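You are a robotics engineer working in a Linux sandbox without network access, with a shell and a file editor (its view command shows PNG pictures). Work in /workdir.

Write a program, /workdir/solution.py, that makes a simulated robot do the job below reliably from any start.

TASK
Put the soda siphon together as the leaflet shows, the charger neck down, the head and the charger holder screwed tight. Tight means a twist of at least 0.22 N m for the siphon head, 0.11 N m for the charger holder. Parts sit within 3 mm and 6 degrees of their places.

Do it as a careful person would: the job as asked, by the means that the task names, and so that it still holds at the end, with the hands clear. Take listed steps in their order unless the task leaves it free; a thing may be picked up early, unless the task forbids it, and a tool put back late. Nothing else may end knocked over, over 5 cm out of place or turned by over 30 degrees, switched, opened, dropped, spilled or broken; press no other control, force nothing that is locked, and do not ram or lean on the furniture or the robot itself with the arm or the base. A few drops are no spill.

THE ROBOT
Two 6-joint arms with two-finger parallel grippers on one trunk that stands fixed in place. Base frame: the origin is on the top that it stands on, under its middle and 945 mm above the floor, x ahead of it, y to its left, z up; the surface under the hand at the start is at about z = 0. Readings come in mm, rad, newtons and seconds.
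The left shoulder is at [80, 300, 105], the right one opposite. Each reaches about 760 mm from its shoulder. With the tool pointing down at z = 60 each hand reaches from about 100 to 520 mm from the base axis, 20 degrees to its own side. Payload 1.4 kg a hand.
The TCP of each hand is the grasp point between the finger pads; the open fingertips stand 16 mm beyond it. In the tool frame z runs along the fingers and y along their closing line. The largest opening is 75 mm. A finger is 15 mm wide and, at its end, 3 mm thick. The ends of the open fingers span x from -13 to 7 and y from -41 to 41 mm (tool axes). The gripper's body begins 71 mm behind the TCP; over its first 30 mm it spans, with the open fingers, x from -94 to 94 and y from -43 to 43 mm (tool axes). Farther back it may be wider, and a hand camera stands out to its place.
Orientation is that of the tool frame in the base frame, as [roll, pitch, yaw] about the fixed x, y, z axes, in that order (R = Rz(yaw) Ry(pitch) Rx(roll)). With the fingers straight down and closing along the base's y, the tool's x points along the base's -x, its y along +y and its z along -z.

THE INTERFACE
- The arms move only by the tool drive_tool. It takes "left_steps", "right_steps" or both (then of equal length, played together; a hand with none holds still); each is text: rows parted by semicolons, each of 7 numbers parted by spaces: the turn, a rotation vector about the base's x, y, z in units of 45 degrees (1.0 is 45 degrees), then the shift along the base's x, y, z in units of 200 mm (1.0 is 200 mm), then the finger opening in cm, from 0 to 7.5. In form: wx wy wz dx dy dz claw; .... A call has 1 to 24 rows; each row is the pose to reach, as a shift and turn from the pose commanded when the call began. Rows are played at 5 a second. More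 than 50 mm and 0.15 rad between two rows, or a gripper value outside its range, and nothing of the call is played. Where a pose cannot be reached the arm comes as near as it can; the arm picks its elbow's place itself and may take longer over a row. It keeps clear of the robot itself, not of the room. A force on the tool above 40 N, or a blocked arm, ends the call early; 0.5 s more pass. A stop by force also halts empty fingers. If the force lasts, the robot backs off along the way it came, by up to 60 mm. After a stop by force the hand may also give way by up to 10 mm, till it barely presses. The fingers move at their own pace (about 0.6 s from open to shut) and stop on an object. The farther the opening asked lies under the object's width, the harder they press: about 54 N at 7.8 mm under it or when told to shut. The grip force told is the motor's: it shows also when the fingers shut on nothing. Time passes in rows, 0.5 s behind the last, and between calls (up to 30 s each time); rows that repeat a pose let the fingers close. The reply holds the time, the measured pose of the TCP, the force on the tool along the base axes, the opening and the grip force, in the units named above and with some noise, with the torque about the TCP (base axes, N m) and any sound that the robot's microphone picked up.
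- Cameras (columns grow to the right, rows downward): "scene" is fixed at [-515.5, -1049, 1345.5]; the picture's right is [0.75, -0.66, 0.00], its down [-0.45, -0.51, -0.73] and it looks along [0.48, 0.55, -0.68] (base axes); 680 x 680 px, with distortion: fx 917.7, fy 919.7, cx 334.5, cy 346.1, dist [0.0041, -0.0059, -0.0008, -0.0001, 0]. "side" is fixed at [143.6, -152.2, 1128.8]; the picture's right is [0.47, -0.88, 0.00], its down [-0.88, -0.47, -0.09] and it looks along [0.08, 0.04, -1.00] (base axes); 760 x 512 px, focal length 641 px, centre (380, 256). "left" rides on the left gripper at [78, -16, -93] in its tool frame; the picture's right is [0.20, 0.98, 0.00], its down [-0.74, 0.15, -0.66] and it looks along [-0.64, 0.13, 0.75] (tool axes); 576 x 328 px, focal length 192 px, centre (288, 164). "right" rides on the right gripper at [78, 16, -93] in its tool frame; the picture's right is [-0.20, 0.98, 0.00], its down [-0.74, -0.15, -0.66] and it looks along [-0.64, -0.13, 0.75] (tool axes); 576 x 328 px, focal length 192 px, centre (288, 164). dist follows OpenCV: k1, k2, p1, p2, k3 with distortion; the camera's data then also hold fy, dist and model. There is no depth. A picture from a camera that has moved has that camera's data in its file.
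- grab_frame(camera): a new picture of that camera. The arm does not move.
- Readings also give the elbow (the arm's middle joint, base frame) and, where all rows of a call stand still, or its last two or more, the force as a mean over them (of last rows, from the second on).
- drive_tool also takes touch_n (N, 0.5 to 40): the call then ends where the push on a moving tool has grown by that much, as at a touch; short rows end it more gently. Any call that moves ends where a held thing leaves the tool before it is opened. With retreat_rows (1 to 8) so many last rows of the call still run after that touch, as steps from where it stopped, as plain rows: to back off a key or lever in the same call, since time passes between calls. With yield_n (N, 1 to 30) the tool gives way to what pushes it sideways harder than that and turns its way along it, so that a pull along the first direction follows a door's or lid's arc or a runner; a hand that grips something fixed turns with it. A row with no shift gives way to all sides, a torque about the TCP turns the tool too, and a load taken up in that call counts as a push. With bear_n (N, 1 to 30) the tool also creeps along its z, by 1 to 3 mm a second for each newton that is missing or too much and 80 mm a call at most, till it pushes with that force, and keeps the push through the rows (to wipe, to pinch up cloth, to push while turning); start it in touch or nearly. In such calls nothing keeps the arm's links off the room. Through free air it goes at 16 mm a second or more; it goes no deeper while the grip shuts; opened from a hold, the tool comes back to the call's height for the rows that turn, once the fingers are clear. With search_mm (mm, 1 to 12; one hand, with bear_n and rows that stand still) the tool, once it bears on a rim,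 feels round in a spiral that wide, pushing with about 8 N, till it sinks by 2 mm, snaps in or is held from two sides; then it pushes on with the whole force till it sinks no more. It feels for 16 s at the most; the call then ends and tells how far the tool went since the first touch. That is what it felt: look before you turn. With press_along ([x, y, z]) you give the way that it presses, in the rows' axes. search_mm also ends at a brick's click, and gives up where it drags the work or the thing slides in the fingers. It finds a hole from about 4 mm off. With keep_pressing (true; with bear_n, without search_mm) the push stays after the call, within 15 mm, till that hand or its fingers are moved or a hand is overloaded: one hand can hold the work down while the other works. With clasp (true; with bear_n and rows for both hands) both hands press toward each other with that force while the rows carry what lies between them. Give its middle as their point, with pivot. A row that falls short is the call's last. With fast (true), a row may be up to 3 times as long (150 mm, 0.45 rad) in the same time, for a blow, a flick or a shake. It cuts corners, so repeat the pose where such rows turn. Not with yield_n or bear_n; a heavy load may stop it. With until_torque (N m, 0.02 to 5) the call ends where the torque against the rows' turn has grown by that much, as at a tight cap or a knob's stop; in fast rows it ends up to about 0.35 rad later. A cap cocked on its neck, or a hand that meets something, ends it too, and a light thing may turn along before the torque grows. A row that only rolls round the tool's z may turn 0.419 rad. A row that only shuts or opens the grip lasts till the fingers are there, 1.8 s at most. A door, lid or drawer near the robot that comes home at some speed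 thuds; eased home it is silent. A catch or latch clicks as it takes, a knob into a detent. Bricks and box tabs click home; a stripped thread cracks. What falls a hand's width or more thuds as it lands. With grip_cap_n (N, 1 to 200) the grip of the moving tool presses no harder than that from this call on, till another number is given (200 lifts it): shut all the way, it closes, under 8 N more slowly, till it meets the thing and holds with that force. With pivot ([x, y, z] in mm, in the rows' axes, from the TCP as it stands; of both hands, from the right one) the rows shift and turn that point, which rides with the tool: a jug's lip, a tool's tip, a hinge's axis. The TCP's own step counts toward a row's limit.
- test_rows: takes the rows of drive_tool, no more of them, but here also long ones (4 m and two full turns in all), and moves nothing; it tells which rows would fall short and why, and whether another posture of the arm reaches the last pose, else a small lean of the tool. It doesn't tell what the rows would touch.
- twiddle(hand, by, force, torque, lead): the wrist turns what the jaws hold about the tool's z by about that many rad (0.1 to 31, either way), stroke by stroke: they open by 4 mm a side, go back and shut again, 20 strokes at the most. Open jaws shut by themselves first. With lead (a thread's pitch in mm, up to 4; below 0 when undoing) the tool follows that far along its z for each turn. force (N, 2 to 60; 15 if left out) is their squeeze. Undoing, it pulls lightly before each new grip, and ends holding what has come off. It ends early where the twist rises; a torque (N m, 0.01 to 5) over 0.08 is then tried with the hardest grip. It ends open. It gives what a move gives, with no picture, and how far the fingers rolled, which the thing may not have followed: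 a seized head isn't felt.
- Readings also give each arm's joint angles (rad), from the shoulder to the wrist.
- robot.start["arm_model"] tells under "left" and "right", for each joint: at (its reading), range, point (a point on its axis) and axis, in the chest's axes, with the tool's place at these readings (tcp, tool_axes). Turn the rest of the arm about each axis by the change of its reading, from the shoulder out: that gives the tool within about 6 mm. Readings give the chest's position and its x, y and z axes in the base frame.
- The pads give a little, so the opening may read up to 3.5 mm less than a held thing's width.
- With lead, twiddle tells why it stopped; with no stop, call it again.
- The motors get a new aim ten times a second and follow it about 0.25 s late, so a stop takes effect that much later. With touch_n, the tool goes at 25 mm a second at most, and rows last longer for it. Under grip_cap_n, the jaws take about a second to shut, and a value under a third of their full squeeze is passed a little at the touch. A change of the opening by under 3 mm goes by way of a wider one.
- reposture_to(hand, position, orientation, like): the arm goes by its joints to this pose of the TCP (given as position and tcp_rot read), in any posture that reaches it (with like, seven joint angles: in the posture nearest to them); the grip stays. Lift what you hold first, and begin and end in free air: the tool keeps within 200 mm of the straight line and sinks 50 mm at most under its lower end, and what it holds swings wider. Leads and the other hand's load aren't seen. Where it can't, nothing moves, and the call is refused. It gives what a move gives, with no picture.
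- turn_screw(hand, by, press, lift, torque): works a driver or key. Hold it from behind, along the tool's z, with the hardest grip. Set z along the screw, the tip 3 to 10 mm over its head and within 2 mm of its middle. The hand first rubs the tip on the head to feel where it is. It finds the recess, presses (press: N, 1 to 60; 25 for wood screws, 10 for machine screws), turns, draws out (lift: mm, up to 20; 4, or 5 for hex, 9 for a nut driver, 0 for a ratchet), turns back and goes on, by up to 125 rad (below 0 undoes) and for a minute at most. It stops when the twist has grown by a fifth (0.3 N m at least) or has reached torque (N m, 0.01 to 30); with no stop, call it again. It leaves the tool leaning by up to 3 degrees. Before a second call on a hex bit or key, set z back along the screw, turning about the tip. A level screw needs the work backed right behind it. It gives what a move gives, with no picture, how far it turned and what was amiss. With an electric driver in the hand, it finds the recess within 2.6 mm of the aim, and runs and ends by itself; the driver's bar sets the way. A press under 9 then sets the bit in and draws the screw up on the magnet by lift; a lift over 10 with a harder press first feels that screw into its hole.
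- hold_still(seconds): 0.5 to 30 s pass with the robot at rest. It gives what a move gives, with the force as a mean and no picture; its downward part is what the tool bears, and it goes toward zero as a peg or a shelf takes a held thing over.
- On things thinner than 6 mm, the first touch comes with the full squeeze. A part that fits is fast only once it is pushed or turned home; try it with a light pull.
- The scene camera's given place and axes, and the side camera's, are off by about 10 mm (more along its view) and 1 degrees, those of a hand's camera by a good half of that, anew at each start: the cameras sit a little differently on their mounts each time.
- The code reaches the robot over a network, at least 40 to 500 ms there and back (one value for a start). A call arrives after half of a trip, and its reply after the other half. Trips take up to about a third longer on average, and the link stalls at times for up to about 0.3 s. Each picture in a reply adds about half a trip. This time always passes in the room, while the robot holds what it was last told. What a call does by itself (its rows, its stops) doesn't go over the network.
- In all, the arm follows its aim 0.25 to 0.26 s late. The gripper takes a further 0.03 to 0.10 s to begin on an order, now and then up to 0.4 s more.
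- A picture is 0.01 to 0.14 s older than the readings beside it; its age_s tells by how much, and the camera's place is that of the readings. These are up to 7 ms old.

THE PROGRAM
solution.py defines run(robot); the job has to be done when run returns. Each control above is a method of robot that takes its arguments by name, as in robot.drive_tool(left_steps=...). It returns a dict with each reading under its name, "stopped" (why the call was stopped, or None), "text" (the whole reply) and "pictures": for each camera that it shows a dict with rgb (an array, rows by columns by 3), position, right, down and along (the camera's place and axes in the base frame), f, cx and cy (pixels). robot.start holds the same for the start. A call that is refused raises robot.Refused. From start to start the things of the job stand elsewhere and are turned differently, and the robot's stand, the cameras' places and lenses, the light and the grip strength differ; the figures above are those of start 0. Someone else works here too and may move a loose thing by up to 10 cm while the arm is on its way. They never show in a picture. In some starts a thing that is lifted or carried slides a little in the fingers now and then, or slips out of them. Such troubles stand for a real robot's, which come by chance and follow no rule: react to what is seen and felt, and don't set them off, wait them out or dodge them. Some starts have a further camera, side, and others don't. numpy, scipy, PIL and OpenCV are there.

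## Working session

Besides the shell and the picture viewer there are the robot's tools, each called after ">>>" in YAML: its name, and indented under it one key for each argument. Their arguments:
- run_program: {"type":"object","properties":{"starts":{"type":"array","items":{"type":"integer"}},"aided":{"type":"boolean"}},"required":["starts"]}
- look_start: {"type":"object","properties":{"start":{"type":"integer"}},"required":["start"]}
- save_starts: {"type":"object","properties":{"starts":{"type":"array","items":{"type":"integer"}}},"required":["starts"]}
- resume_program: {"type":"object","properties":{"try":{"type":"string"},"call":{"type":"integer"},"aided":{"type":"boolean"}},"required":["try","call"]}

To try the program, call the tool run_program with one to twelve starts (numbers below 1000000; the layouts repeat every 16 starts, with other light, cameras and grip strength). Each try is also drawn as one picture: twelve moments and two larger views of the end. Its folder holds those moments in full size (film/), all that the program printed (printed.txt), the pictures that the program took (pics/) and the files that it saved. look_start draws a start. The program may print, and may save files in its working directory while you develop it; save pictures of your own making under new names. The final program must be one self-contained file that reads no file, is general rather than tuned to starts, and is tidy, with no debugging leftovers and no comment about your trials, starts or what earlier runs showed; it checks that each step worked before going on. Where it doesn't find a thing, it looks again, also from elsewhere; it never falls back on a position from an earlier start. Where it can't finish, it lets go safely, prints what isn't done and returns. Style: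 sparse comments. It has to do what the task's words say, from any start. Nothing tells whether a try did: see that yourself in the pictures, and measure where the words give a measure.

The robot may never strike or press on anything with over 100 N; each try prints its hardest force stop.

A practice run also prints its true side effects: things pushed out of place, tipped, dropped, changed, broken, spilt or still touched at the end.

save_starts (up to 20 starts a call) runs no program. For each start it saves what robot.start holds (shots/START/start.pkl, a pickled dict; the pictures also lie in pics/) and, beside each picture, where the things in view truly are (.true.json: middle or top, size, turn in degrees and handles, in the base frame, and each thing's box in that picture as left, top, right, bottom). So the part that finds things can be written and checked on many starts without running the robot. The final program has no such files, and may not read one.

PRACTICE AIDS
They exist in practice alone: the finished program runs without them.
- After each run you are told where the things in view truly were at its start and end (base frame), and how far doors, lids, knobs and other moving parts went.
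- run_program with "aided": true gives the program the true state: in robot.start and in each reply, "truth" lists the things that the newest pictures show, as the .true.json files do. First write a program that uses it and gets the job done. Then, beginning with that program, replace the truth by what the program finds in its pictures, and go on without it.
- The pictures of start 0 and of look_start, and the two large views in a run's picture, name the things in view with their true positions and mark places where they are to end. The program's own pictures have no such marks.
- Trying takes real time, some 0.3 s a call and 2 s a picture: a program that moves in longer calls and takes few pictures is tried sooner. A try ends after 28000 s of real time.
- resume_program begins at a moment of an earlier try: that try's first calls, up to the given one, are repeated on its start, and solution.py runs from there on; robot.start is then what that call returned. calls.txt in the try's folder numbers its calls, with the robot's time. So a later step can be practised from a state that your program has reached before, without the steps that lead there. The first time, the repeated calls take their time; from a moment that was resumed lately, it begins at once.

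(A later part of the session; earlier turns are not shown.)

```bash
cd /workdir; ls; wc -l src/*.py solution.py; cmp solution.py final_020.py && echo same; cat runs/020_start232/printed.txt
```

```text
a1.py
a2.py
a3.py
a4.py
a5.py
ba.pkl
c1.py
c2.py
c3.py
c4.py
c5.py
c6.py
cal.py
dev.py
e1.py
e10.py
e2.py
e3.py
e9.py
ed.py
fake.py
final_020.py
fing.pkl
gt.py
kin.py
ld.py
lead.py
lg.sh
lib0.py
mc.py
mc2.py
mc3.py
mk.sh
mock.py
ovm.py
ovs.py
p1.py
pics
pv.py
rows.pkl
rp.py
rp2.py
rt.py
runs
s1.py
s2.py
s3.py
s4.py
s5.py
s6.py
s7.py
sheet.py
shots
show.py
snap.py
sol016.py
sol018.py
sol019.py
solution.py
src
src_016
src_018
start0
sv.py
t1.py
t10.py
t11.py
t2.py
t3.py
t4.py
t5.py
t6.py
t7.py
t8.py
t9.py
tr.py
tw.py
u1.py
u2.py
u3.py
v
vis0.py
wrap.py
x0.py
x1.py
x2.py
x3.py
x4.py
x5.py
x6.py
x7.py
x7n.py
x8.py
   208 src/a_geom.py
   374 src/b_vision.py
   291 src/c_world.py
   250 src/d_motion.py
   188 src/e_search.py
   357 src/f_handle.py
   400 src/g_job.py
  2068 solution.py
  4136 total
same
The measuring sleeve is in place.
Working on the riser tube: the riser tube does not go in.
Working on the riser tube: stopped in row 7 (right hand): the force on the tool passed its limit at 41 N (the readings are from after the stop); the commanded pose is now the measured one.
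Working on the riser tube: stopped in row 4 (right hand): the force on the tool passed its limit at 44 N (the readings are from after the stop); the commanded pose is now the measured one.
Working on the riser tube: stopped in row 7 (right hand): the force on the tool passed its limit at 45 N (the readings are from after the stop); the commanded pose is now the measured one.
Working on the riser tube: the riser tube did not stay where it was put.
Working on the riser tube: the measuring sleeve has come off.
Working on the measuring sleeve: stopped in row 4 (right hand): the force on the tool passed its limit at 40 N (the readings are from after the stop); the commanded pose is now the measured one.
Working on the measuring sleeve: the right hand does not get round the measuring sleeve.
Working on the measuring sleeve: the measuring sleeve does not sit right.
Working on the measuring sleeve: the bottle is not where it was.
Working on the measuring sleeve: the bottle slipped out of the right hand.
Working on the measuring sleeve: the right hand does not get round the bottle.
Working on the measuring sleeve: no clear way for the right arm.
Working on the measuring sleeve: no clear way for the right arm.
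Working on the measuring sleeve: no clear way for the right arm.
Working on the measuring sleeve: no clear way for the right arm.
Working on the measuring sleeve: no clear way for the right arm.
Working on the measuring sleeve: no clear way for the right arm.
Not done: measuring sleeve, riser tube, siphon head, charger, charger holder.
```

View /workdir/runs/020_start232/film.png

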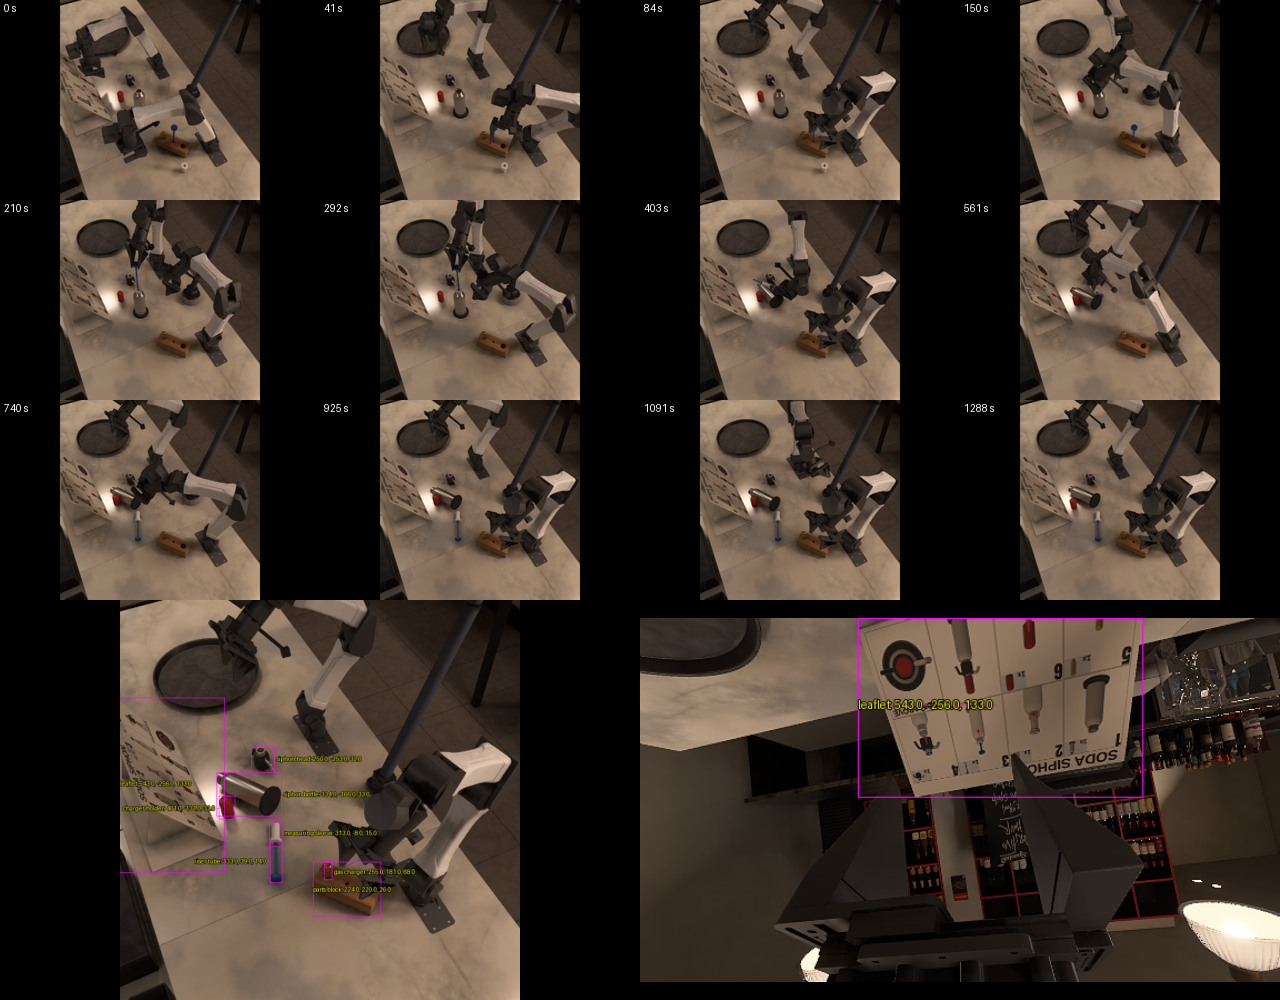

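```bash
cd /workdir; cat src/a_geom.py src/c_world.py
```

```text
"""Assemble a soda siphon with two arms: sleeve, riser tube, head, charger, holder.

Lengths are in mm, angles in rad. A round part's pose is the middle of its lower end and its axis.
"""
from collections import Counter, namedtuple
from contextlib import contextmanager, suppress
from dataclasses import dataclass, field, replace
from functools import cache, cached_property, lru_cache

import cv2
import numpy as np
from numpy.lib.stride_tricks import sliding_window_view
from scipy.spatial.transform import Rotation

UP = np.array([0.0, 0.0, 1.0])
DEG = np.pi / 180


class Trouble(Exception):
    """A step did not work out."""


@contextmanager
def suppose(thing, **changes):
    """Let a thing's attributes be other than they are, for planning."""
    kept = {name: getattr(thing, name) for name in changes}
    vars(thing).update(changes)
    try:
        yield
    finally:
        vars(thing).update(kept)


def norm(v):
    return np.sqrt(np.square(v).sum(-1))


def unit(v):
    v = np.asarray(v, float)
    return v / (norm(v)[..., None] + 1e-12)


def dot(a, b):
    return (a * b).sum(-1)


def across(v, axis):
    return v - dot(v, axis)[..., None] * axis


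def skew(v):
    return np.array([[0, -v[2], v[1]], [v[2], 0, -v[0]], [-v[1], v[0], 0]])


def turn(rotvec):
    return Rotation.from_rotvec(np.reshape(rotvec, (-1, 3))).as_matrix().reshape(np.shape(rotvec) + (3,))


def rotvec(R):
    return Rotation.from_matrix(R).as_rotvec()


def swing(a, b):
    """The shortest turn that takes direction a to b, as a rotation vector."""
    c = np.cross(a, b)
    return unit(c) * np.arctan2(norm(c), dot(a, b))[..., None]


def level(azimuth):
    return np.stack([np.cos(azimuth), np.sin(azimuth), 0 * azimuth], -1)


def compass(n):
    return level(np.arange(n) * 2 * np.pi / n)


def bearing(v):
    return np.arctan2(v[..., 1], v[..., 0])


def slanted(ahead, tilt, axis=UP):
    """Tool axes that point down `axis`, raised by `tilt` toward `ahead`, the jaws across both."""
    c, s = (np.asarray(f(tilt))[..., None] for f in (np.cos, np.sin))
    x, z = -ahead * c - axis * s, ahead * s - axis * c
    return np.stack([x, np.cross(z, x), z], -1)


def basis(axis, side):
    side = unit(across(np.asarray(side, float), axis))
    return np.stack([axis, side, np.cross(axis, side)], -1)


def grid(*axes):
    return np.stack(np.meshgrid(*axes, indexing='ij'), -1).reshape(-1, len(axes))


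def span(limit, step):
    n = int(limit / step + 0.5)
    return np.arange(-n, n + 1) * float(step)


# ---------------------------------------------------------------- the arm's build

ARM_BASE = np.array([60.0, 300.0, 0.0])
SHOULDER_OUT, SHOULDER_UP, UPPER_ARM, FOREARM, FOREARM_RISE = 20.0, 105.1, 264.0, 245.0, 60.0
WRIST, HAND, CRANK = 74.0, 166.3, 44.0
JOINT_LOW = np.array([-2.56, -1.51, 0.06, -1.51, 0.06, -2.03])
JOINT_HIGH = np.array([2.99, 2.03, 3.03, 1.515, 3.08, 2.03])
FULL_OPEN = 75.0


def links(q, side):
    """Joint centres, tool place and tool axes for joint angles q (..., 6); the right arm mirrors the left."""
    out = level(-q[..., 0])
    normal = np.cross(UP, out)

    def pitched(a):
        return out * np.sin(a)[..., None] + UP * np.cos(a)[..., None]

    fore, wrist = q[..., 1] + q[..., 2], q[..., 1] + q[..., 2] + q[..., 3]
    shoulder = ARM_BASE + SHOULDER_OUT * out + SHOULDER_UP * UP
    elbow = shoulder + UPPER_ARM * pitched(q[..., 1])
    crook = elbow + FOREARM_RISE * pitched(fore - np.pi / 2)
    pitch = crook + FOREARM * pitched(fore)
    u, v = pitched(wrist), pitched(wrist - np.pi / 2)
    yaw = pitch + WRIST * u
    s5, c5, s6, c6 = (f(q[..., i])[..., None] for i in (4, 5) for f in (np.sin, np.cos))
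    z, y = u * s5 - normal * c5, normal * s5 + u * c5
    x, y = -v * c6 - y * s6, y * c6 - v * s6
    mirror = np.array([1, side, 1])
    joints = np.stack([shoulder, elbow, crook + 45 * pitched(fore), pitch, yaw + 60 * v, yaw], -2) * mirror
    return joints, (yaw + HAND * z + CRANK * x) * mirror, np.stack([x, y * side, z], -1) * mirror[:, None]


def forward(q, side):
    return links(q, side)[1:]


def inverse(p, R, side, error):
    """Joint angles for tool poses, and how far their readings stay inside the range (below 0: out of reach)."""
    mirror = np.array([1, side, 1])
    x, z = R[..., 0] * mirror, R[..., 2] * mirror
    yaw = p * mirror - HAND * z - CRANK * x - ARM_BASE
    x, z = np.broadcast_to(x, yaw.shape), np.broadcast_to(z, yaw.shape)
    q1 = -bearing(yaw)
    out = level(-q1)
    normal = np.cross(UP, out)
    q5 = np.arccos(np.clip(-dot(z, normal), -1, 1))
    wrist = np.arctan2(dot(z, out), z[..., 2]) % (2 * np.pi)
    r = dot(yaw, out) - SHOULDER_OUT - WRIST * np.sin(wrist)
    h = yaw[..., 2] - SHOULDER_UP - WRIST * np.cos(wrist)
    reach, fore = np.hypot(r, h), np.hypot(FOREARM, FOREARM_RISE)
    bend = np.arccos(np.clip((reach ** 2 - UPPER_ARM ** 2 - fore ** 2) / (2 * UPPER_ARM * fore), -1, 1))
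    q2 = np.arctan2(r, h) - np.arctan2(fore * np.sin(bend), UPPER_ARM + fore * np.cos(bend))
    q3 = bend + np.arctan2(FOREARM_RISE, FOREARM)
    v = -out * np.cos(wrist)[..., None] + UP * np.sin(wrist)[..., None]
    q6 = np.arctan2(-dot(x, np.cross(v, z)), -dot(x, v))
    q = np.stack([q1, q2, q3, wrist - q2 - q3, q5, q6], -1)
    room = np.minimum(q - error - JOINT_LOW, JOINT_HIGH - q + error).min(-1)
    return q, np.minimum(room, np.minimum(bend - 0.3, np.sin(q5) - 0.25))


def jacobian(q, side):
    """Shift and turn of the tool for each joint (6 by 6)."""
    p, R = forward(q + np.vstack([np.zeros(6), 1e-5 * np.eye(6)]), side)
    return np.hstack([p[1:] - p[0], rotvec(R[1:] @ R[0].T)]).T / 1e-5


def beads(a, b, n):
    return np.linspace(np.array(a, float), np.array(b, float), n)


def hand_balls(opening, side):
    """Balls (x, y, z, radius) that cover gripper, camera and, last, the fingers, in tool axes."""
    body = [(x, y, -84, 19) for x in (-80, -45, -10) for y in (-32, 0, 32)]
    body += [(-44, 0, z, 36) for z in (-112, -140)]
    body += list(beads((5, -8 * side, -125, 9), (64, -15 * side, -106, 9), 5)) + [(84, -17 * side, -100, 19)]
    finger = [(-35, 14, -57, 17), (-5, 15, -55, 17), (-24, 6, -30, 11), (-2, 8, -30, 12),
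              (-10, 3, -10, 8), (2, 4, -10, 8), (-4, 2, 4, 6), (3, 2, 11, 5)]
    return np.array(body + [(x, s * (y + opening / 2), z, r) for x, y, z, r in finger for s in (1, -1)])


UPPER_BALLS, LINK_BALLS, BODY_BALLS = 6, 14, 31


def arm_balls(q, side, opening, load=None):
    """Middles (..., n, 3) and radii of balls that cover the arm and what it carries."""
    joints, p, R = links(q, side)
    t = np.linspace(0, 1, UPPER_BALLS)[:, None]
    upper = joints[..., :1, :] * (1 - t) + joints[..., 1:2, :] * t
    fore = joints[..., 2:3, :] * (1 - t) + joints[..., 3:4, :] * t
    hand = hand_balls(opening, side)
    if load is not None:
        hand = np.vstack([hand, load])
    middles = p[..., None, :] + hand[:, :3] @ np.swapaxes(R, -1, -2)
    radii = np.r_[50, 44, 42, 42, 50, 56, 52, 42, 38, 38, 40, 48, 42, 44, hand[:, 3]]
    return np.concatenate([upper, fore, joints[..., 4:, :], middles], -2), radii


def corner_gap(r, h):
    return np.hypot(np.maximum(r, 0), np.maximum(h, 0)) + np.minimum(np.maximum(r, h), 0)


def ball_gap(X, balls):
    squared = dot(X, X)[..., None] - 2 * X @ balls[:, :3].T + dot(balls[:, :3], balls[:, :3])
    return (np.sqrt(np.abs(squared)) - balls[:, 3]).min(-1)


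# ---------------------------------------------------------------- what is where

CAMERA_AT = np.array([77.9, -15.7, -93.1])
CAMERA_AXES = turn(rotvec([[0.2031, 0.9792, 0], [-0.7385, 0.153, -0.6567], [-0.643, 0.1334, 0.7542]]))
JOINT_OFFSET = np.array([0.9, 0.9, 0.9, 1.2, 1.8, 1.8]) * DEG
JOINT_PLAY = np.array([0.35, 0.3, 0.3, 0.5, 0.7, 0.7]) * DEG
GATE = 6
BLOCK_HALF, PLATE_HALF = np.array([75.0, 30, 26]), np.array([36.0, 100, 10])
MAST = np.c_[beads((0, 0, 110), (-165, 0, 630), 18), np.full(18, 32.0)]


class Arm:
    """`error` holds what the joint readings lack: six lasting offsets, then six of passing play.

    The soft joints have to be commanded by `lead` beyond the readings that they are to come to."""

    def __init__(self, name, side, first):
        self.name, self.side, self.slot = name, side, slice(first, first + 12)
        self.error, self.lead = np.zeros(12), np.zeros(6)
        self.eye = CAMERA_AT * [1, side, 1]
        self.lens = np.diag([side, 1, 1]) @ CAMERA_AXES @ np.diag([1, side, 1])
        self.opening = self.width = FULL_OPEN
        self.read = self.command = self.force = self.torque = None
        self.white = self.part = self.grip = self.way_out = None
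        self.calibrated = False

    @property
    def bias(self):
        return self.error[:6] + self.error[6:]

    @property
    def q(self):
        return self.read + self.bias

    @property
    def aim(self):
        return self.command - self.lead + self.bias

    @property
    def pressing(self):
        return self.force[2] > 7 or norm(self.force[:2]) > 10

    def pose(self):
        return forward(self.q, self.side)

    def balls(self):
        X, radii = arm_balls(self.q, self.side, self.width)
        return np.c_[X.reshape(-1, 3), np.resize(radii, X.size // 3)]

    def gaze(self, X):
        p, R = self.pose()
        return unit(X - p - R @ self.eye)

    def solve(self, p, R):
        return inverse(p, R, self.side, self.bias)

    def reaching(self, p, R):
        return self.solve(p, R)[0]

    def supposed_at(self, q):
        return suppose(self, read=q - self.bias)

    def correct(self, step):
        self.error += step


class Part:
    """A round part; while `arm` carries it, its pose is kept in tool axes."""

    def __init__(self, name, shape, colour=None, coloured=None, p=None):
        self.name, self.shape, self.hull = name, shape, shape
        self.colour, self.coloured, self.shown = colour, coloured, WHOLE
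        self.p, self.axis = p, UP
        self.arm = self.slot = None
        self.lost = False

    def frame(self):
        return self.arm.pose() if self.arm else (np.zeros(3), np.eye(3))

    def pose(self):
        p, R = self.frame()
        return p + R @ self.p, R @ self.axis

    def at(self, z):
        p, axis = self.pose()
        return p + z * axis

    def bounds(self):
        return self.at(self.shape.height / 2), np.hypot(self.shape.height / 2, self.shape.radius) + 1

    def gap(self, X, hull=False):
        p, axis = self.pose()
        return (self.hull if hull else self.shape).gap(norm(across(X - p, axis)), (X - p) @ axis)

    def balls(self):
        """Balls that cover the part, from its lower end up, in the frame that its pose is kept in."""
        ring, balls = compass(8) @ (turn(swing(UP, self.axis))).T, []
        for z in np.linspace(4, self.hull.height - 4, int(self.hull.height / 13)):
            radius = self.hull.radius_at(z) + 1
            size = min(radius, z + 10, 31)
            middles = self.p + z * self.axis + (ring * (radius - size) if radius - size > 5 else np.zeros((1, 3)))
            balls.append(np.c_[middles, np.full(len(middles), size)])
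        return np.vstack(balls)

    def correct(self, step):
        if self.p is not None:
            self.p, self.axis = self.p + step[:3], turn(step[3:]) @ self.axis


class Box:
    lost = False

    def __init__(self, half, p=None):
        self.half, self.p, self.R, self.slot = np.array(half, float), p, np.eye(3), None

    def bounds(self):
        return self.p, norm(self.half)

    def gap(self, X, hull=False):
        d = np.abs((X - self.p) @ self.R) - self.half
        return norm(np.maximum(d, 0)) + np.minimum(d.max(-1), 0)

    def correct(self, step):
        if self.p is not None:
            self.p = self.p + across(step[:3], UP)


def carry(twist, source, target):
    """A shift and turn (6 rows) about `source`, restated about `target`."""
    return np.vstack([twist[:3] - skew(target - source) @ twist[3:], twist[3:]])


class Belief:
    """One Kalman filter over the arms' joint errors and the parts' poses."""

    def __init__(self, arms, parts):
        self.bodies = list(arms) + list(parts)
        self.P = np.diag(np.r_[JOINT_OFFSET, JOINT_PLAY, JOINT_OFFSET, JOINT_PLAY, np.zeros(6 * len(parts))] ** 2)
        for i, part in enumerate(parts):
            part.slot = slice(24 + 6 * i, 30 + 6 * i)

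    def reset(self, part, shift, lean, about=0):
        """Forget a part's past: its point at height `about` is known to `shift`, its axis to `lean`."""
        self.P[part.slot] = self.P[:, part.slot] = 0
        self.loosen(part, shift, lean, about)

    def tie(self, box, part):
        """A box's place is from now on corrected along with a part's."""
        self.P[box.slot] = self.P[part.slot]
        self.P[:, box.slot] = self.P[:, part.slot]

    def loosen(self, part, shift, lean, about=0):
        L = carry(np.diag(np.r_[np.ones(3) * shift, np.ones(3) * lean]), about * part.axis, np.zeros(3))
        self.P[part.slot, part.slot] += L @ L.T

    def wander(self, arm, travel):
        play = slice(arm.slot.start + 6, arm.slot.stop)
        keep = np.exp(-travel / 0.25)
        arm.error[6:] *= keep
        self.P[play] *= keep[:, None]
        self.P[:, play] *= keep
        self.P[play, play] += np.diag(JOINT_PLAY ** 2 * (1 - keep ** 2) + np.minimum(0.5 * travel, 0.1 * DEG) ** 2)

    def twist(self, body, X):
        """How a body moves at X with the filter's state."""
        H = np.zeros((6, len(self.P)))
        if isinstance(body, Arm):
            H[:, body.slot] = np.tile(carry(jacobian(body.q, body.side), body.pose()[0], X), 2)
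            return H
        H[:, body.slot] = carry(np.kron(np.eye(2), body.frame()[1]), body.at(0), X)
        return H + self.twist(body.arm, X) if body.arm else H

    def spread(self, a, b, X, axis=UP):
        """Covariance of two bodies' relative shift at X and their relative lean."""
        H = self.twist(a, X) - self.twist(b, X)
        H[3:] = across(H[3:].T, axis).T
        return H @ self.P @ H.T

    def doubt(self, a, b, X, axis=UP):
        C = self.spread(a, b, X, axis)
        return tuple(np.sqrt(np.linalg.eigvalsh(C[i:i + 3, i:i + 3])[-1]) for i in (0, 3))

    def update(self, H, miss, noise, gate=np.inf):
        S = np.linalg.inv(H @ self.P @ H.T + noise)
        surprise = np.sqrt(miss @ S @ miss)
        if surprise < gate:
            K = self.P @ H.T @ S
            self.P -= K @ H @ self.P
            self.P = (self.P + self.P.T) / 2
            for body in self.bodies:
                body.correct((K @ miss)[body.slot])
        return surprise

    def observe(self, arm, part, sight, eye, gate):
        ray, reach = unit(sight.pivot - eye), norm(sight.pivot - eye)
        along, sideways = np.outer(ray, ray), np.eye(3) - np.outer(ray, ray)
        noise = np.linalg.inv(sight.info + np.diag([1e-5] * 3 + [1.0] * 3))
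        miss = noise @ (sight.info + sight.prior) @ np.r_[sight.shift, rotvec(sight.R)]
        noise[:3, :3] += (0.0015 * reach) ** 2 * sideways + (0.4 / sight.girth * reach) ** 2 * along
        noise[3:, 3:] += (0.25 * DEG) ** 2 * along + (1.0 * DEG) ** 2 * sideways
        return self.update(self.twist(part, sight.pivot) - self.twist(arm, sight.pivot), miss, noise, gate)


class World:
    def __init__(self):
        self.left, self.right = self.arms = Arm('left', 1, 0), Arm('right', -1, 12)
        self.bottle, self.sleeve, self.riser, self.head, self.charger, self.holder = self.parts = (
            Part('bottle', BOTTLE, ((-0.45, 0, 0.02), (0.45, 0.08, 0.08)), (25, 130)),
            Part('measuring sleeve', SLEEVE, ((0, -0.02, -0.02), (0.5, 0.08, 0.08)), (8, 48)),
            Part('riser tube', RISER, ((-0.6, -0.5, -0.5), (0.6, 0.22, 0.18)), (162, 169)),
            Part('siphon head', HEAD, ((-1.25, 0, -0.03), (0.5, 0.1, 0.1)), (6, 36)),
            Part('charger', CHARGER, ((-0.7, 0.22, 0.7), (0.6, 0.13, 0.22)), (26, 58)),
            Part('charger holder', HOLDER, ((-0.8, 0.95, 0.03), (0.6, 0.3, 0.15)), (10, 54)))
        self.head.hull = HEAD_WITH_LEVER
        self.block, self.leaflet = self.boxes = Box(BLOCK_HALF), Box((157, 218, 49))
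        self.belief = Belief(self.arms, self.parts + self.boxes)
        self.stands = [Part('stand', Shape([(r, 0), (r, 100)]), p=np.array(p, float))
                       for r, p in ((52, ARM_BASE), (52, ARM_BASE * [1, -1, 1]), (54, (0, 0, 0)))]
        self.stands += [Box(PLATE_HALF, ARM_BASE * [1, side, 1] + PLATE_HALF * UP) for side in (1, -1)]
        self.readings = None

    def other(self, arm):
        return self.right if arm is self.left else self.left

    def solids(self, *but):
        return [s for s in (*self.parts, *self.boxes, *self.stands) if s.p is not None and s not in but]

    def blockers(self, *but):
        return [s for s in self.solids(*but) if not s.lost]

    def note(self, reply):
        self.readings = {name: value for name, value in reply.items() if name != 'pictures'}
        for arm in self.arms:
            read = np.array(reply[arm.name + '_joint angles'], float)[[0, 1, 3, 4, 5, 6]]
            if arm.read is not None:
                self.belief.wander(arm, np.maximum(np.abs(read - arm.read) - 0.001, 0))
            arm.read, arm.width = read, reply[arm.name + '_gripper_width']
            arm.force, arm.torque = (np.array(reply[arm.name + key], float) for key in ('_force', '_ft_torque'))

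    def hand_view(self, arm, picture):
        """A hand's picture. The camera's seat on the hand is settled by how it sees the open fingers."""
        view = View(picture)
        view.eye, view.R = arm.eye, arm.lens
        if not arm.calibrated and arm.width > FULL_OPEN - 1:
            sight = find_fingers(view)
            if sight.quality > 0.5:
                arm.eye, arm.lens, arm.calibrated = arm.eye - sight.R.T @ sight.shift, arm.lens @ sight.R, True
            view = View(picture)
            view.eye, view.R = arm.eye, arm.lens
        for piece in finger_corners(arm.width) + [HOUSING]:
            view.cover(piece)
        self.aim(arm, view)
        return view

    def aim(self, arm, view, part=None):
        """Give a hand's picture its camera's present place, and tell it what stands in the way."""
        p, R = arm.pose()
        view.eye, view.R, view.white = p + R @ arm.eye, arm.lens @ R.T, arm.white
        view.balls = np.vstack([self.other(arm).balls(), arm.balls()[:2 * UPPER_BALLS], MAST])
        view.solids = self.blockers(part)

    def sight(self, arm, view, part):
        self.aim(arm, view, part)
        p, axis = part.pose()
        doubt, lean = self.belief.doubt(part, arm, part.at(np.clip(part.shown, 0, part.shape.height).mean()), axis)
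        return find_round(view, part.shape, p, axis, doubt + 1.5, lean + 1.0 * DEG, part.shown)

    def see(self, arm, view, part, stricter=0):
        """Look for a part where it is believed to be; if it is there, learn from it."""
        sight = self.sight(arm, view, part)
        sure = part.arm or part is self.bottle and sight.count > 60
        good = sight.quality > (0.38 if sure else 0.44) + stricter and sight.count >= 20
        return good and self.belief.observe(arm, part, sight, view.eye, GATE) < GATE

    def unsettle(self, part, shift, lean):
        """Allow that a part has slid between the jaws, or else over the counter."""
        normal, about = (np.array([0, 1, 0]), -part.p @ part.axis) if part.arm else (UP, part.shape.height / 2)
        self.belief.loosen(part, shift * (1 - 0.9 * normal), lean * (0.1 + 0.9 * normal), about)

    def follow(self, arm, view, part):
        """Like `see`, but the part may have slid a little."""
        if self.see(arm, view, part):
            return True
        kept = self.belief.P.copy()
        self.unsettle(part, 6, 8 * DEG)
        seen = self.see(arm, view, part, 0.1)
        if not seen:
            self.belief.P = kept
        return seen
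```

```bash
cd /workdir; cat src/d_motion.py src/e_search.py
```

```text
# ---------------------------------------------------------------- moving about

ROW_SHIFT, ROW_TURN, MOST_ROWS, TRAVEL_ROWS = 36.0, 0.12, 24, 14
CEILING = 205.0


def strides(p, R):
    """Shift and turn between the poses that follow each other along the last pose axis."""
    cos = (dot(R[..., 1:, :, :], R[..., :-1, :, :]).sum(-1) - 1) / 2
    return norm(np.diff(p, axis=-2)), np.arccos(np.clip(cos, -1, 1))


class Rig(World):
    def __init__(self, robot):
        super().__init__()
        self.robot, self.random = robot, np.random.default_rng(0)
        self.note(robot.start)
        for arm in self.arms:
            arm.command = arm.read

    def picture(self, arm):
        return self.robot.grab_frame(camera=arm.name)['pictures'][arm.name]

    def look(self, arm, *parts):
        """Take a picture by hand; returns those of the parts that are seen about where they should be."""
        view = self.hand_view(arm, self.picture(arm))
        return [part for part in parts if self.follow(arm, view, part)]

    def drive(self, arm, commands, openings, **options):
        """One call of the robot; tells whether all its rows were played."""
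        (p0, R0), (p, R) = forward(arm.command, arm.side), forward(commands, arm.side)
        table = np.c_[rotvec(R @ R0.T) / (45 * DEG), (p - p0) / 200, np.array(openings) / 10]
        steps = '; '.join(' '.join(f'{x:.5f}' for x in row) for row in table)
        try:
            reply = self.robot.drive_tool(**{arm.name + '_steps': steps}, **options)
        except self.robot.Refused as refusal:
            raise Trouble(f'a move of the {arm.name} arm was refused: {refusal}') from None
        self.note(reply)
        short = reply['stopped'] or 'out of reach' in reply['text']
        if reply['stopped']:
            arm.lead = np.zeros(6)
        arm.command = arm.read + arm.lead if short else commands[-1]
        for hand in self.arms:
            if hand.part and hand.opening == 0 and hand.width < hand.grip.width - 7:
                raise Trouble(f'the {self.lose(hand).name} slipped out of the {hand.name} hand')
        if reply['stopped']:
            raise Trouble(reply['stopped'])
        return not short

    def play(self, arm, path, keep=0.8, openings=None, most=MOST_ROWS, **options):
        """Drive through joint angles. The arm rests short of its aim; all but `keep` of that is made up later."""
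        path = np.asarray(path) - arm.bias
        commands = np.clip(path + arm.lead, JOINT_LOW, JOINT_HIGH)
        openings = np.full(len(path), arm.opening) if openings is None else np.array(openings, float)
        arm.opening = openings[-1]
        calls = np.array_split(np.arange(len(path)), -(-len(path) // most))
        if all(self.drive(arm, commands[rows], openings[rows], **options) for rows in calls) and keep < 1:
            arm.lead = arm.command - arm.read - keep * np.clip(path[-1] - arm.read, -DEG, DEG)

    def ease(self, arm):
        """Take the command back to where the arm is, so that it presses on nothing and nothing springs."""
        rows = min(int(np.abs(arm.command - arm.read).max() / (1.5 * DEG)) + 1, MOST_ROWS)
        arm.lead = np.zeros(6)
        self.drive(arm, beads(arm.command, arm.read, rows + 1)[1:], [arm.opening] * rows)

    def glide(self, arm, p, R=None, step=ROW_SHIFT, about=None, **options):
        """Go toward a pose as far as the arm reaches; the point `about` (else the TCP) goes straight."""
        p0, R0 = arm.pose()
        R = R0 if R is None else R
        lever = np.zeros(3) if about is None else R0.T @ (about - p0)
        w = rotvec(R @ R0.T)
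        n = int(max((norm(p - p0) + norm(lever) * norm(w) / 2) / step, norm(w) / ROW_TURN)) + 1
        t = np.arange(1, n + 1)[:, None] / n
        Rs = turn(t * w) @ R0
        q, room = arm.solve((p0 + R0 @ lever) * (1 - t) + (p + R @ lever) * t - Rs @ lever, Rs)
        within = np.minimum.accumulate(room) > -0.12
        if within.any():
            self.play(arm, q[within], **options)

    def nudge(self, arm, shift, **options):
        self.glide(arm, arm.pose()[0] + shift, **options)

    def jaws(self, arm, opening, **options):
        self.play(arm, [arm.aim] * 2, 1, [opening] * 2, **options)

    def settle(self, arm, p, R, about=None, within=0.35):
        """Glide to a pose and repeat that until the readings agree, or the hand meets something."""
        lever = np.zeros(3) if about is None else arm.pose()[1].T @ (about - arm.pose()[0])
        for _ in range(4):
            self.glide(arm, p, R, 8, about, keep=0.35)
            if arm.pressing:
                return self.ease(arm)
            at, turned = arm.pose()
            about = at + turned @ lever
            if norm((about - p - R @ lever) * [1, 1, 0.3]) < within:
                return

    def attach(self, arm, part):
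        """The jaws have shut on a part and so centred it."""
        p, R = arm.pose()
        z = -arm.grip.p @ arm.grip.axis
        held, part.axis = R.T @ (part.at(z) - p) * [1, 0, 1], unit(R.T @ part.axis * [1, 0, 1])
        part.p, part.arm, arm.part = held - z * part.axis, arm, part
        self.belief.reset(part, np.array([1.5, 0.5, 1.5]), np.array([1, 2, 1]) * DEG, z)

    def detach(self, arm):
        part = arm.part
        part.p, part.axis = part.pose()
        part.arm = arm.part = None
        self.belief.reset(part, 4, 3 * DEG, part.shape.height / 2)
        return part

    def lose(self, arm):
        """What a hand held has fallen: onto the bottle if it was over it, else onto the counter."""
        part, arm.lead = self.detach(arm), np.zeros(6)
        over = part is not self.bottle and norm(across(part.p - self.bottle.p, UP)) < 25
        part.p, part.lost = np.r_[part.p[:2], min(part.p[2], self.bottle.hull.height - 25) * over], True
        return part

    def gaps(self, arm, q, opening=None, load=None, touching=()):
        """For each pose and each ball of the arm, the distance to the nearest thing.

        The hand may meet what is in `touching`, and its fingers may then come down to the counter."""
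        X, radii = arm_balls(q, arm.side, arm.width if opening is None else opening, load)
        floor = X[..., 2] - 4
        floor[..., BODY_BALLS:] += 26 if touching else 14
        gap = np.minimum(ball_gap(X, np.vstack([self.other(arm).balls(), MAST])), floor)
        gap = np.minimum(gap, np.minimum(670 - X[..., 0], 720 - np.abs(X[..., 1])))
        for solid in self.solids(arm.part):
            middle, size = solid.bounds()
            near = norm(X - middle) - radii < size + 70
            near[..., :UPPER_BALLS] &= solid is not self.stands[arm is self.right]
            near[..., LINK_BALLS:] &= solid not in touching
            gap[near] = np.minimum(gap[near], solid.gap(X[near], hull=True))
        own = norm(X[..., LINK_BALLS:, None, :] - X[..., None, :UPPER_BALLS:2, :]).min(-1) - 46
        gap[..., LINK_BALLS:] = np.minimum(gap[..., LINK_BALLS:], own)
        return gap - radii

    def way(self, arm, goal, attempt):
        """Joint angles of a short way that keeps well clear and high; the bottle goes upright and low."""
        load, start, heavy = arm.part.balls() if arm.part else None, arm.q, arm.part is self.bottle
        ends, end_gaps = arm_balls(np.array([start, goal]), arm.side, arm.width, load)[0], self.gaps(
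            arm, np.array([start, goal]), load=load)

        def through(vias, n):
            stops = np.concatenate([[[start]] * len(vias), vias, [[goal]] * len(vias)], 1)
            t = np.sin(np.arange(n)[:, None] / n * np.pi / 2) ** 2
            legs = stops[:, :-1, None] * (1 - t) + stops[:, 1:, None] * t
            q = np.concatenate([legs.reshape(len(vias), -1, 6), stops[:, -1:]], 1)
            p, R = forward(q, arm.side)
            if heavy:
                R = turn(swing(R @ arm.part.axis, UP)) @ R
            exact, room = arm.solve(p, R)
            return exact if heavy else q, p, R, room

        def spare(q, wanted):
            """The gap beyond the wanted one, of which less is asked near a tight start or goal."""
            away = norm(arm_balls(q, arm.side, arm.width, load)[0][..., None, :, :] - ends)
            need = np.minimum(wanted, (end_gaps - 3 + wanted / 80 * away).min(-2))
            return (self.gaps(arm, q, load=load) - need).min(-1)

        def cost(vias):
            q, p, R, room = through(vias, 8)
            shift, swung = strides(p, R)
            lowest = p[..., 2] + (-20 if load is None else np.minimum(R[..., 2, :] @ arm.part.p, -20))
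            price = 1 + (np.abs(lowest - 35) if heavy else np.maximum(CEILING - lowest, 0)) / 40
            price += 50 * (room < 0.02) + 1000 * np.maximum(-room, 0) + (np.minimum(spare(q, 40), 0) / -9) ** 3
            return ((shift + 120 * swung) * (price[:, 1:] + price[:, :-1])).sum(1)

        size, (feet, turned) = min(np.abs(goal - start).max(), 0.5), forward(np.array([start, goal]), arm.side)
        best = arm.reaching(feet + 30 * attempt * UP, turned) if attempt % 2 else beads(start, goal, 4)[1:3]
        for spread in np.geomspace(0.5 * size + 0.2 * attempt, 0.08 * size + 0.01, 5 + 4 * attempt):
            noise = spread * self.random.normal(size=(32, 1, 6)) + spread * self.random.normal(size=(32, 2, 6)) / 2
            vias = np.clip(best + noise * (np.arange(32) > 0)[:, None, None], JOINT_LOW, JOINT_HIGH)
            best = vias[cost(vias).argmin()]
        q, p, R, room = (x[0] for x in through(best[None], 80))
        if spare(q, 14 - 1.5 * attempt).min() < 0 or room.min() < min(0, room[0], room[-1]) - 0.03:
            return None
        shift, swung = strides(p, R)
        along = np.r_[0, np.cumsum(np.maximum(shift / ROW_SHIFT, swung / ROW_TURN) * (2 if heavy else 1))]
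        marks = np.linspace(0, along[-1], int(along[-1]) + 2)[1:]
        return np.stack([np.interp(marks, along, angle) for angle in q.T], 1)

    def route(self, arm, goal):
        """Each attempt asks for less room; the later ones pass where the head's lever only might be."""
        for attempt in range(6):
            with suppose(self.head, hull=HEAD if attempt > 2 else HEAD_WITH_LEVER):
                if (path := self.way(arm, goal, attempt)) is not None:
                    return path
        raise Trouble(f'no clear way for the {arm.name} arm')

    def travel(self, arm, goal, opening=None):
        if opening is not None:
            arm.opening = opening
        if np.abs(goal - arm.q).max() < 3 * DEG and (arm.part or abs(arm.opening - arm.width) < 3):
            return
        for allowed in (30, 30, 45):
            with suppose(arm, width=max(arm.width, arm.opening)):
                path = self.route(arm, goal)
            self.play(arm, path, most=TRAVEL_ROWS)
            if norm(forward(goal, arm.side)[0] - arm.pose()[0]) < allowed:
                return
        raise Trouble(f'the {arm.name} arm does not get through')

    def viewpoint(self, arm, X, reaches, dips, merit, *targets):
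        """Joint angles from which the hand's camera has X in plain view; `merit` rates the line of sight."""
        azimuth, reach, dip, off = grid(span(np.pi, 10 * DEG), reaches, np.array(dips) * DEG, [0, 9 * DEG, 18 * DEG]).T
        ray = level(azimuth) * np.cos(dip)[:, None] - UP * np.sin(dip)[:, None]
        eye, R = X - ray * reach[:, None], slanted(level(azimuth), 49 * DEG - dip + off)
        q, room = arm.solve(eye - R @ arm.eye, R)
        ok = np.flatnonzero(room > 0.06)
        gap = self.gaps(arm, q[ok], FULL_OPEN).min(-1)
        ok, gap = ok[gap > 15], gap[gap > 15]
        if not len(ok):
            raise Trouble(f'the {arm.name} hand finds no place to look from')
        blockers = np.vstack([self.other(arm).balls(), MAST]), self.blockers(*targets)
        seen = sum(in_sight(eye[ok], X + dz * UP + 0 * eye[ok], *blockers) for dz in (-12, 0, 12))
        score = seen - (np.maximum(45 - gap, 0) / 20) ** 2 - reach[ok] / 100 - 0.1 * norm(q[ok] - arm.q) - off[ok]
        return q[ok[(score + 2 * np.minimum(room[ok], 0.2) + merit(ray[ok])).argmax()]]

    def rise(self, arm):
        p, R = arm.pose()
        self.glide(arm, np.r_[p[:2], max(p[2], 215)], slanted(unit(across(-R[:, 0], UP)), 25 * DEG))

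    def withdraw(self, arm):
        """Open the jaws and take the fingers away from what they are round."""
        if arm.way_out is not None:
            if arm.opening == 0:
                with suppress(Trouble):
                    self.ease(arm)
            for _ in range(2):
                if arm.opening < arm.grip.opening or arm.width < arm.grip.opening - 5:
                    with suppress(Trouble):
                        self.jaws(arm, arm.grip.opening)
            way_out, arm.way_out = arm.way_out, None
            self.nudge(arm, arm.pose()[1] @ way_out, step=18)

    def parked(self, arm):
        return arm.reaching(np.array([280.0, 330 * arm.side, 300]), slanted(level(0.0), 45 * DEG))

    def park(self, *arms):
        for arm in arms:
            self.withdraw(arm)
        for arm in arms[:-1]:
            with suppress(Trouble):
                self.travel(arm, self.parked(arm), FULL_OPEN)
        for arm in arms[::-1]:
            self.travel(arm, self.parked(arm), FULL_OPEN)


# ---------------------------------------------------------------- finding things

TOUR = np.array([[5, -15, 94, 82, 116, 87], [38, -7, 86, 79, 88, -6], [70, -1, 82, 80, 70, 59],
                 [77, -6, 87, 81, 96, -86], [84, -3, 100, 76, 139, -109], [30, -39, 120, 82, 120, -110]]) * DEG
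COUNTER = grid(np.arange(0, 450, 15.0), np.arange(-400, 450, 15.0), [0.0])
FRINGES = np.array([(x, side * y, 0.0) for x, y in ((40, 140), (480, 170), (260, 500)) for side in (1, -1)])
HOLE_PITCH = 50
BLOCK_TOP = np.array([(1, 1, 2), (-1, 1, 2), (-1, -1, 2), (1, -1, 2)]) * BLOCK_HALF
BOARD = np.array([(-95.0, 210, 1), (-95, -210, 1), (53, -210, 267), (53, 210, 267)])


def on_counter(X):
    return (X[:, 0] > -70) & (X[:, 0] < 620) & (np.abs(X[:, 1]) < 650)


def unlike(rays, earlier):
    """How far lines of sight differ from those used earlier."""
    return 2 * np.minimum(norm(rays[:, None] - np.array(earlier)).min(1), 1) if earlier else 0


@dataclass
class Shot:
    arm: Arm
    readings: dict
    picture: dict
    sights: dict


class Finder(Rig):
    def rests(self, part, fallen):
        """The poses that a part may rest in over the origin: foot, axis and the heights that show."""
        sunk = {self.riser: 6, self.charger: 36}.get(part)
        rests = [(sunk * UP, UP, (2 * BLOCK_HALF[2] + 1 - sunk, 999)) if sunk else (0 * UP, UP, WHOLE)]
        if fallen:
            azimuths = np.linspace(0, 2 * np.pi, int(min(part.shape.height / 2.4, 60)), endpoint=False)
            rests += [(*part.shape.lying(a), WHOLE) for a in azimuths]
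            if part in (self.sleeve, self.head):
                rests.append((part.shape.height * UP, -UP, WHOLE))
            if part is self.charger:
                rests += [(rests[0][0], unit(UP + 0.35 * ahead), rests[0][2]) for ahead in compass(8)]
        return rests

    def shoot(self, arm, parts, fallen, within=on_counter):
        shot = Shot(arm, self.readings, self.picture(arm), {})
        view = self.hand_view(arm, shot.picture)
        bare = view.visible(COUNTER, COUNTER)[0]
        if len(bare) > 100 or len(bare) and arm.white is None:
            arm.white = view.white = np.median(view.read(view.rgb, view.pixels(bare)), 0)
        for part in parts:
            sights = [] if view.white is None else scan(view, part, self.rests(part, fallen), within)
            shot.sights[part] = [s for s in sights if not fallen or min(b.gap(s.pivot) for b in self.stands) > 4]
        return shot

    def tour(self, parts, fallen):
        """Let both hands look over the whole counter."""
        shots = []
        for arm in self.arms:
            for q in TOUR[self.gaps(arm, TOUR).min(-1) > 15]:
                self.travel(arm, q)
                shots.append(self.shoot(arm, parts, fallen))
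            self.park(arm)
        return shots

    def replay(self, shots):
        now = self.readings
        for i, shot in enumerate(shots):
            self.note(shot.readings)
            yield i, shot.arm, self.hand_view(shot.arm, shot.picture)
        self.note(now)

    def agree(self, shots, part):
        """Put a part where its sightings agree best; returns the numbers of the shots that bear that out."""
        found = [(i, s) for i, shot in enumerate(shots) for s in shot.sights[part] if s.merit > 0.3]
        if not found:
            return []
        number, merit, reach, foot, axis = map(np.array, zip(*((i, s.merit, s.reach, *s.rest[:2]) for i, s in found)))
        middle = foot + axis * np.mean(part.coloured)
        apart = norm(middle[:, None] - middle) / (0.13 * np.hypot(reach[:, None], reach))
        weight = np.exp(-apart ** 2 - (norm(axis[:, None] - axis) / 0.4) ** 2) * (merit - 0.3)
        support = np.array([(weight * (number == i)).max(1) for i in range(len(shots))]).T
        best = support.sum(1).argmax()
        if support[best].sum() < 0.3:
            return []
        weight = weight[best] / reach ** 2
        part.p, part.axis, part.shown = found[weight.argmax()][1].rest
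        part.p = part.p + across(weight @ middle / weight.sum() - part.at(np.mean(part.coloured)), UP)
        self.rest(part, 20)
        return np.flatnonzero(support[best] > 0.03)

    def rest(self, part, doubt):
        """A part has come to rest on the counter or in the block, within `doubt` of where it is believed to be."""
        lying, lever = abs(part.axis[2]) < 0.5, part is self.head
        lean = 8 if lying and lever else 4 if part.shown != WHOLE else 1.5 if lying or part is self.sleeve else 0.3
        shift = np.array([doubt, doubt, 3 if lying and lever else 0.5])
        self.belief.reset(part, shift, np.array([lean, lean, 10]) * DEG, np.mean(part.coloured) * lying)

    def find(self, shots, parts):
        """Find parts in shots, and measure them anew in the shots that show them; returns those still missing."""
        showing = {part: self.agree(shots, part) for part in parts}
        seen = set()
        for i, arm, view in self.replay(shots):
            seen |= {part for part in parts if i in showing[part] and self.see(arm, view, part)}
        for part in parts:
            part.lost = part not in seen
            if part.lost:
                part.p = None
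        return [part for part in parts if part.lost]

    def fit_frame(self, shots, corners, places, steps):
        """The place (x, y, turn) of a rectangle: the best of those given, then of others round it."""
        for slack in (3, 1):
            score = sum(frame_score(view, corners, places, slack) for _, _, view in self.replay(shots))
            best = places[score.argmax()]
            places = best + grid(*(span(1.5 * step, step / 4) for step in steps))
        return best

    def find_block(self, shots, part):
        x, y, offset, yaw = grid([-5, 0, 5], [-5, 0, 5], [0, HOLE_PITCH], span(np.pi, 4 * DEG)).T
        places = np.c_[part.p[:2] + np.c_[x, y] + offset[:, None] * level(yaw)[:, :2], yaw]
        x, y, yaw = self.fit_frame(shots, BLOCK_TOP, places, (4, 4, 3 * DEG))
        self.block.p, self.block.R = np.array([x, y, BLOCK_HALF[2]]), turn(yaw * UP)
        self.belief.tie(self.block, part)

    def find_leaflet(self, shots):
        places = grid(np.arange(380, 700, 16.0), span(500, 16), span(28 * DEG, 4 * DEG))
        x, y, yaw = self.fit_frame(shots, BOARD, places, (16, 16, 4 * DEG))
        self.leaflet.R = turn(yaw * UP) @ basis(unit(BOARD[3] - BOARD[0]), [0, -1, 0])
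        self.leaflet.p = np.array([x, y, 0]) + turn(yaw * UP) @ BOARD.mean(0) + 37 * self.leaflet.R[:, 2]
        self.belief.tie(self.leaflet, self.bottle)

    def survey(self):
        for arm in self.arms:
            if arm.name in self.robot.start['pictures']:
                self.hand_view(arm, self.robot.start['pictures'][arm.name])
            self.rise(arm)
        for arm in self.arms:
            self.travel(arm, TOUR[0], FULL_OPEN)
        shots = self.tour(self.parts, False)
        self.find(shots, self.parts)
        self.find_leaflet(shots)
        if not (self.riser.lost and self.charger.lost):
            self.find_block(shots, self.charger if self.riser.lost else self.riser)

    def peer(self, part, shots, spot):
        """Add shots of a spot on the counter, pausing after each hand's."""
        spot, rays = across(spot, UP), []
        for arm in sorted(self.arms, key=lambda a: -a.side * spot[1]):
            before = len(shots)
            for _ in range(2):
                with suppress(Trouble):
                    q = self.viewpoint(arm, spot + 20 * UP, [290, 340], [38, 50, 62, 74],
                                       lambda ray: unlike(ray, rays) - ray[:, 2])
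                    self.travel(arm, q, FULL_OPEN)
                    shots.append(self.shoot(arm, [part], True, lambda X: on_counter(X) & (norm(X - spot) < 280)))
                    rays.append(arm.gaze(spot))
            if len(shots) > before:
                self.park(arm)
                yield

    def search(self, part, shots):
        """Add shots, pausing now and then: of a part's last place, the whole counter and its fringes."""
        followed = []

        def follow_up():
            clues = [s for shot in shots for s in shot.sights[part]
                     if s.merit > 0.4 and all(norm(s.pivot - spot) > 50 for spot in followed)]
            if clues:
                followed.append(max(clues, key=lambda s: s.merit).pivot)
                yield from self.peer(part, shots, followed[-1])

        if part.p is not None and part is not self.bottle:
            yield from self.peer(part, shots, part.at(part.shape.height / 2))
            yield from follow_up()
        shots += self.tour([part], True)
        yield
        yield from follow_up()
        for spot in FRINGES if part is not self.bottle else ():
            yield from self.peer(part, shots, spot)
            yield from follow_up()

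    def locate(self, part):
        shots = []
        if all(self.find(shots, [part]) for _ in self.search(part, shots)):
            raise Trouble(f'the {part.name} is nowhere to be seen')
        if part.shown != WHOLE and (self.block.p is None or self.block.gap(part.at(8)) > -8):
            self.find_block(shots, part)
```

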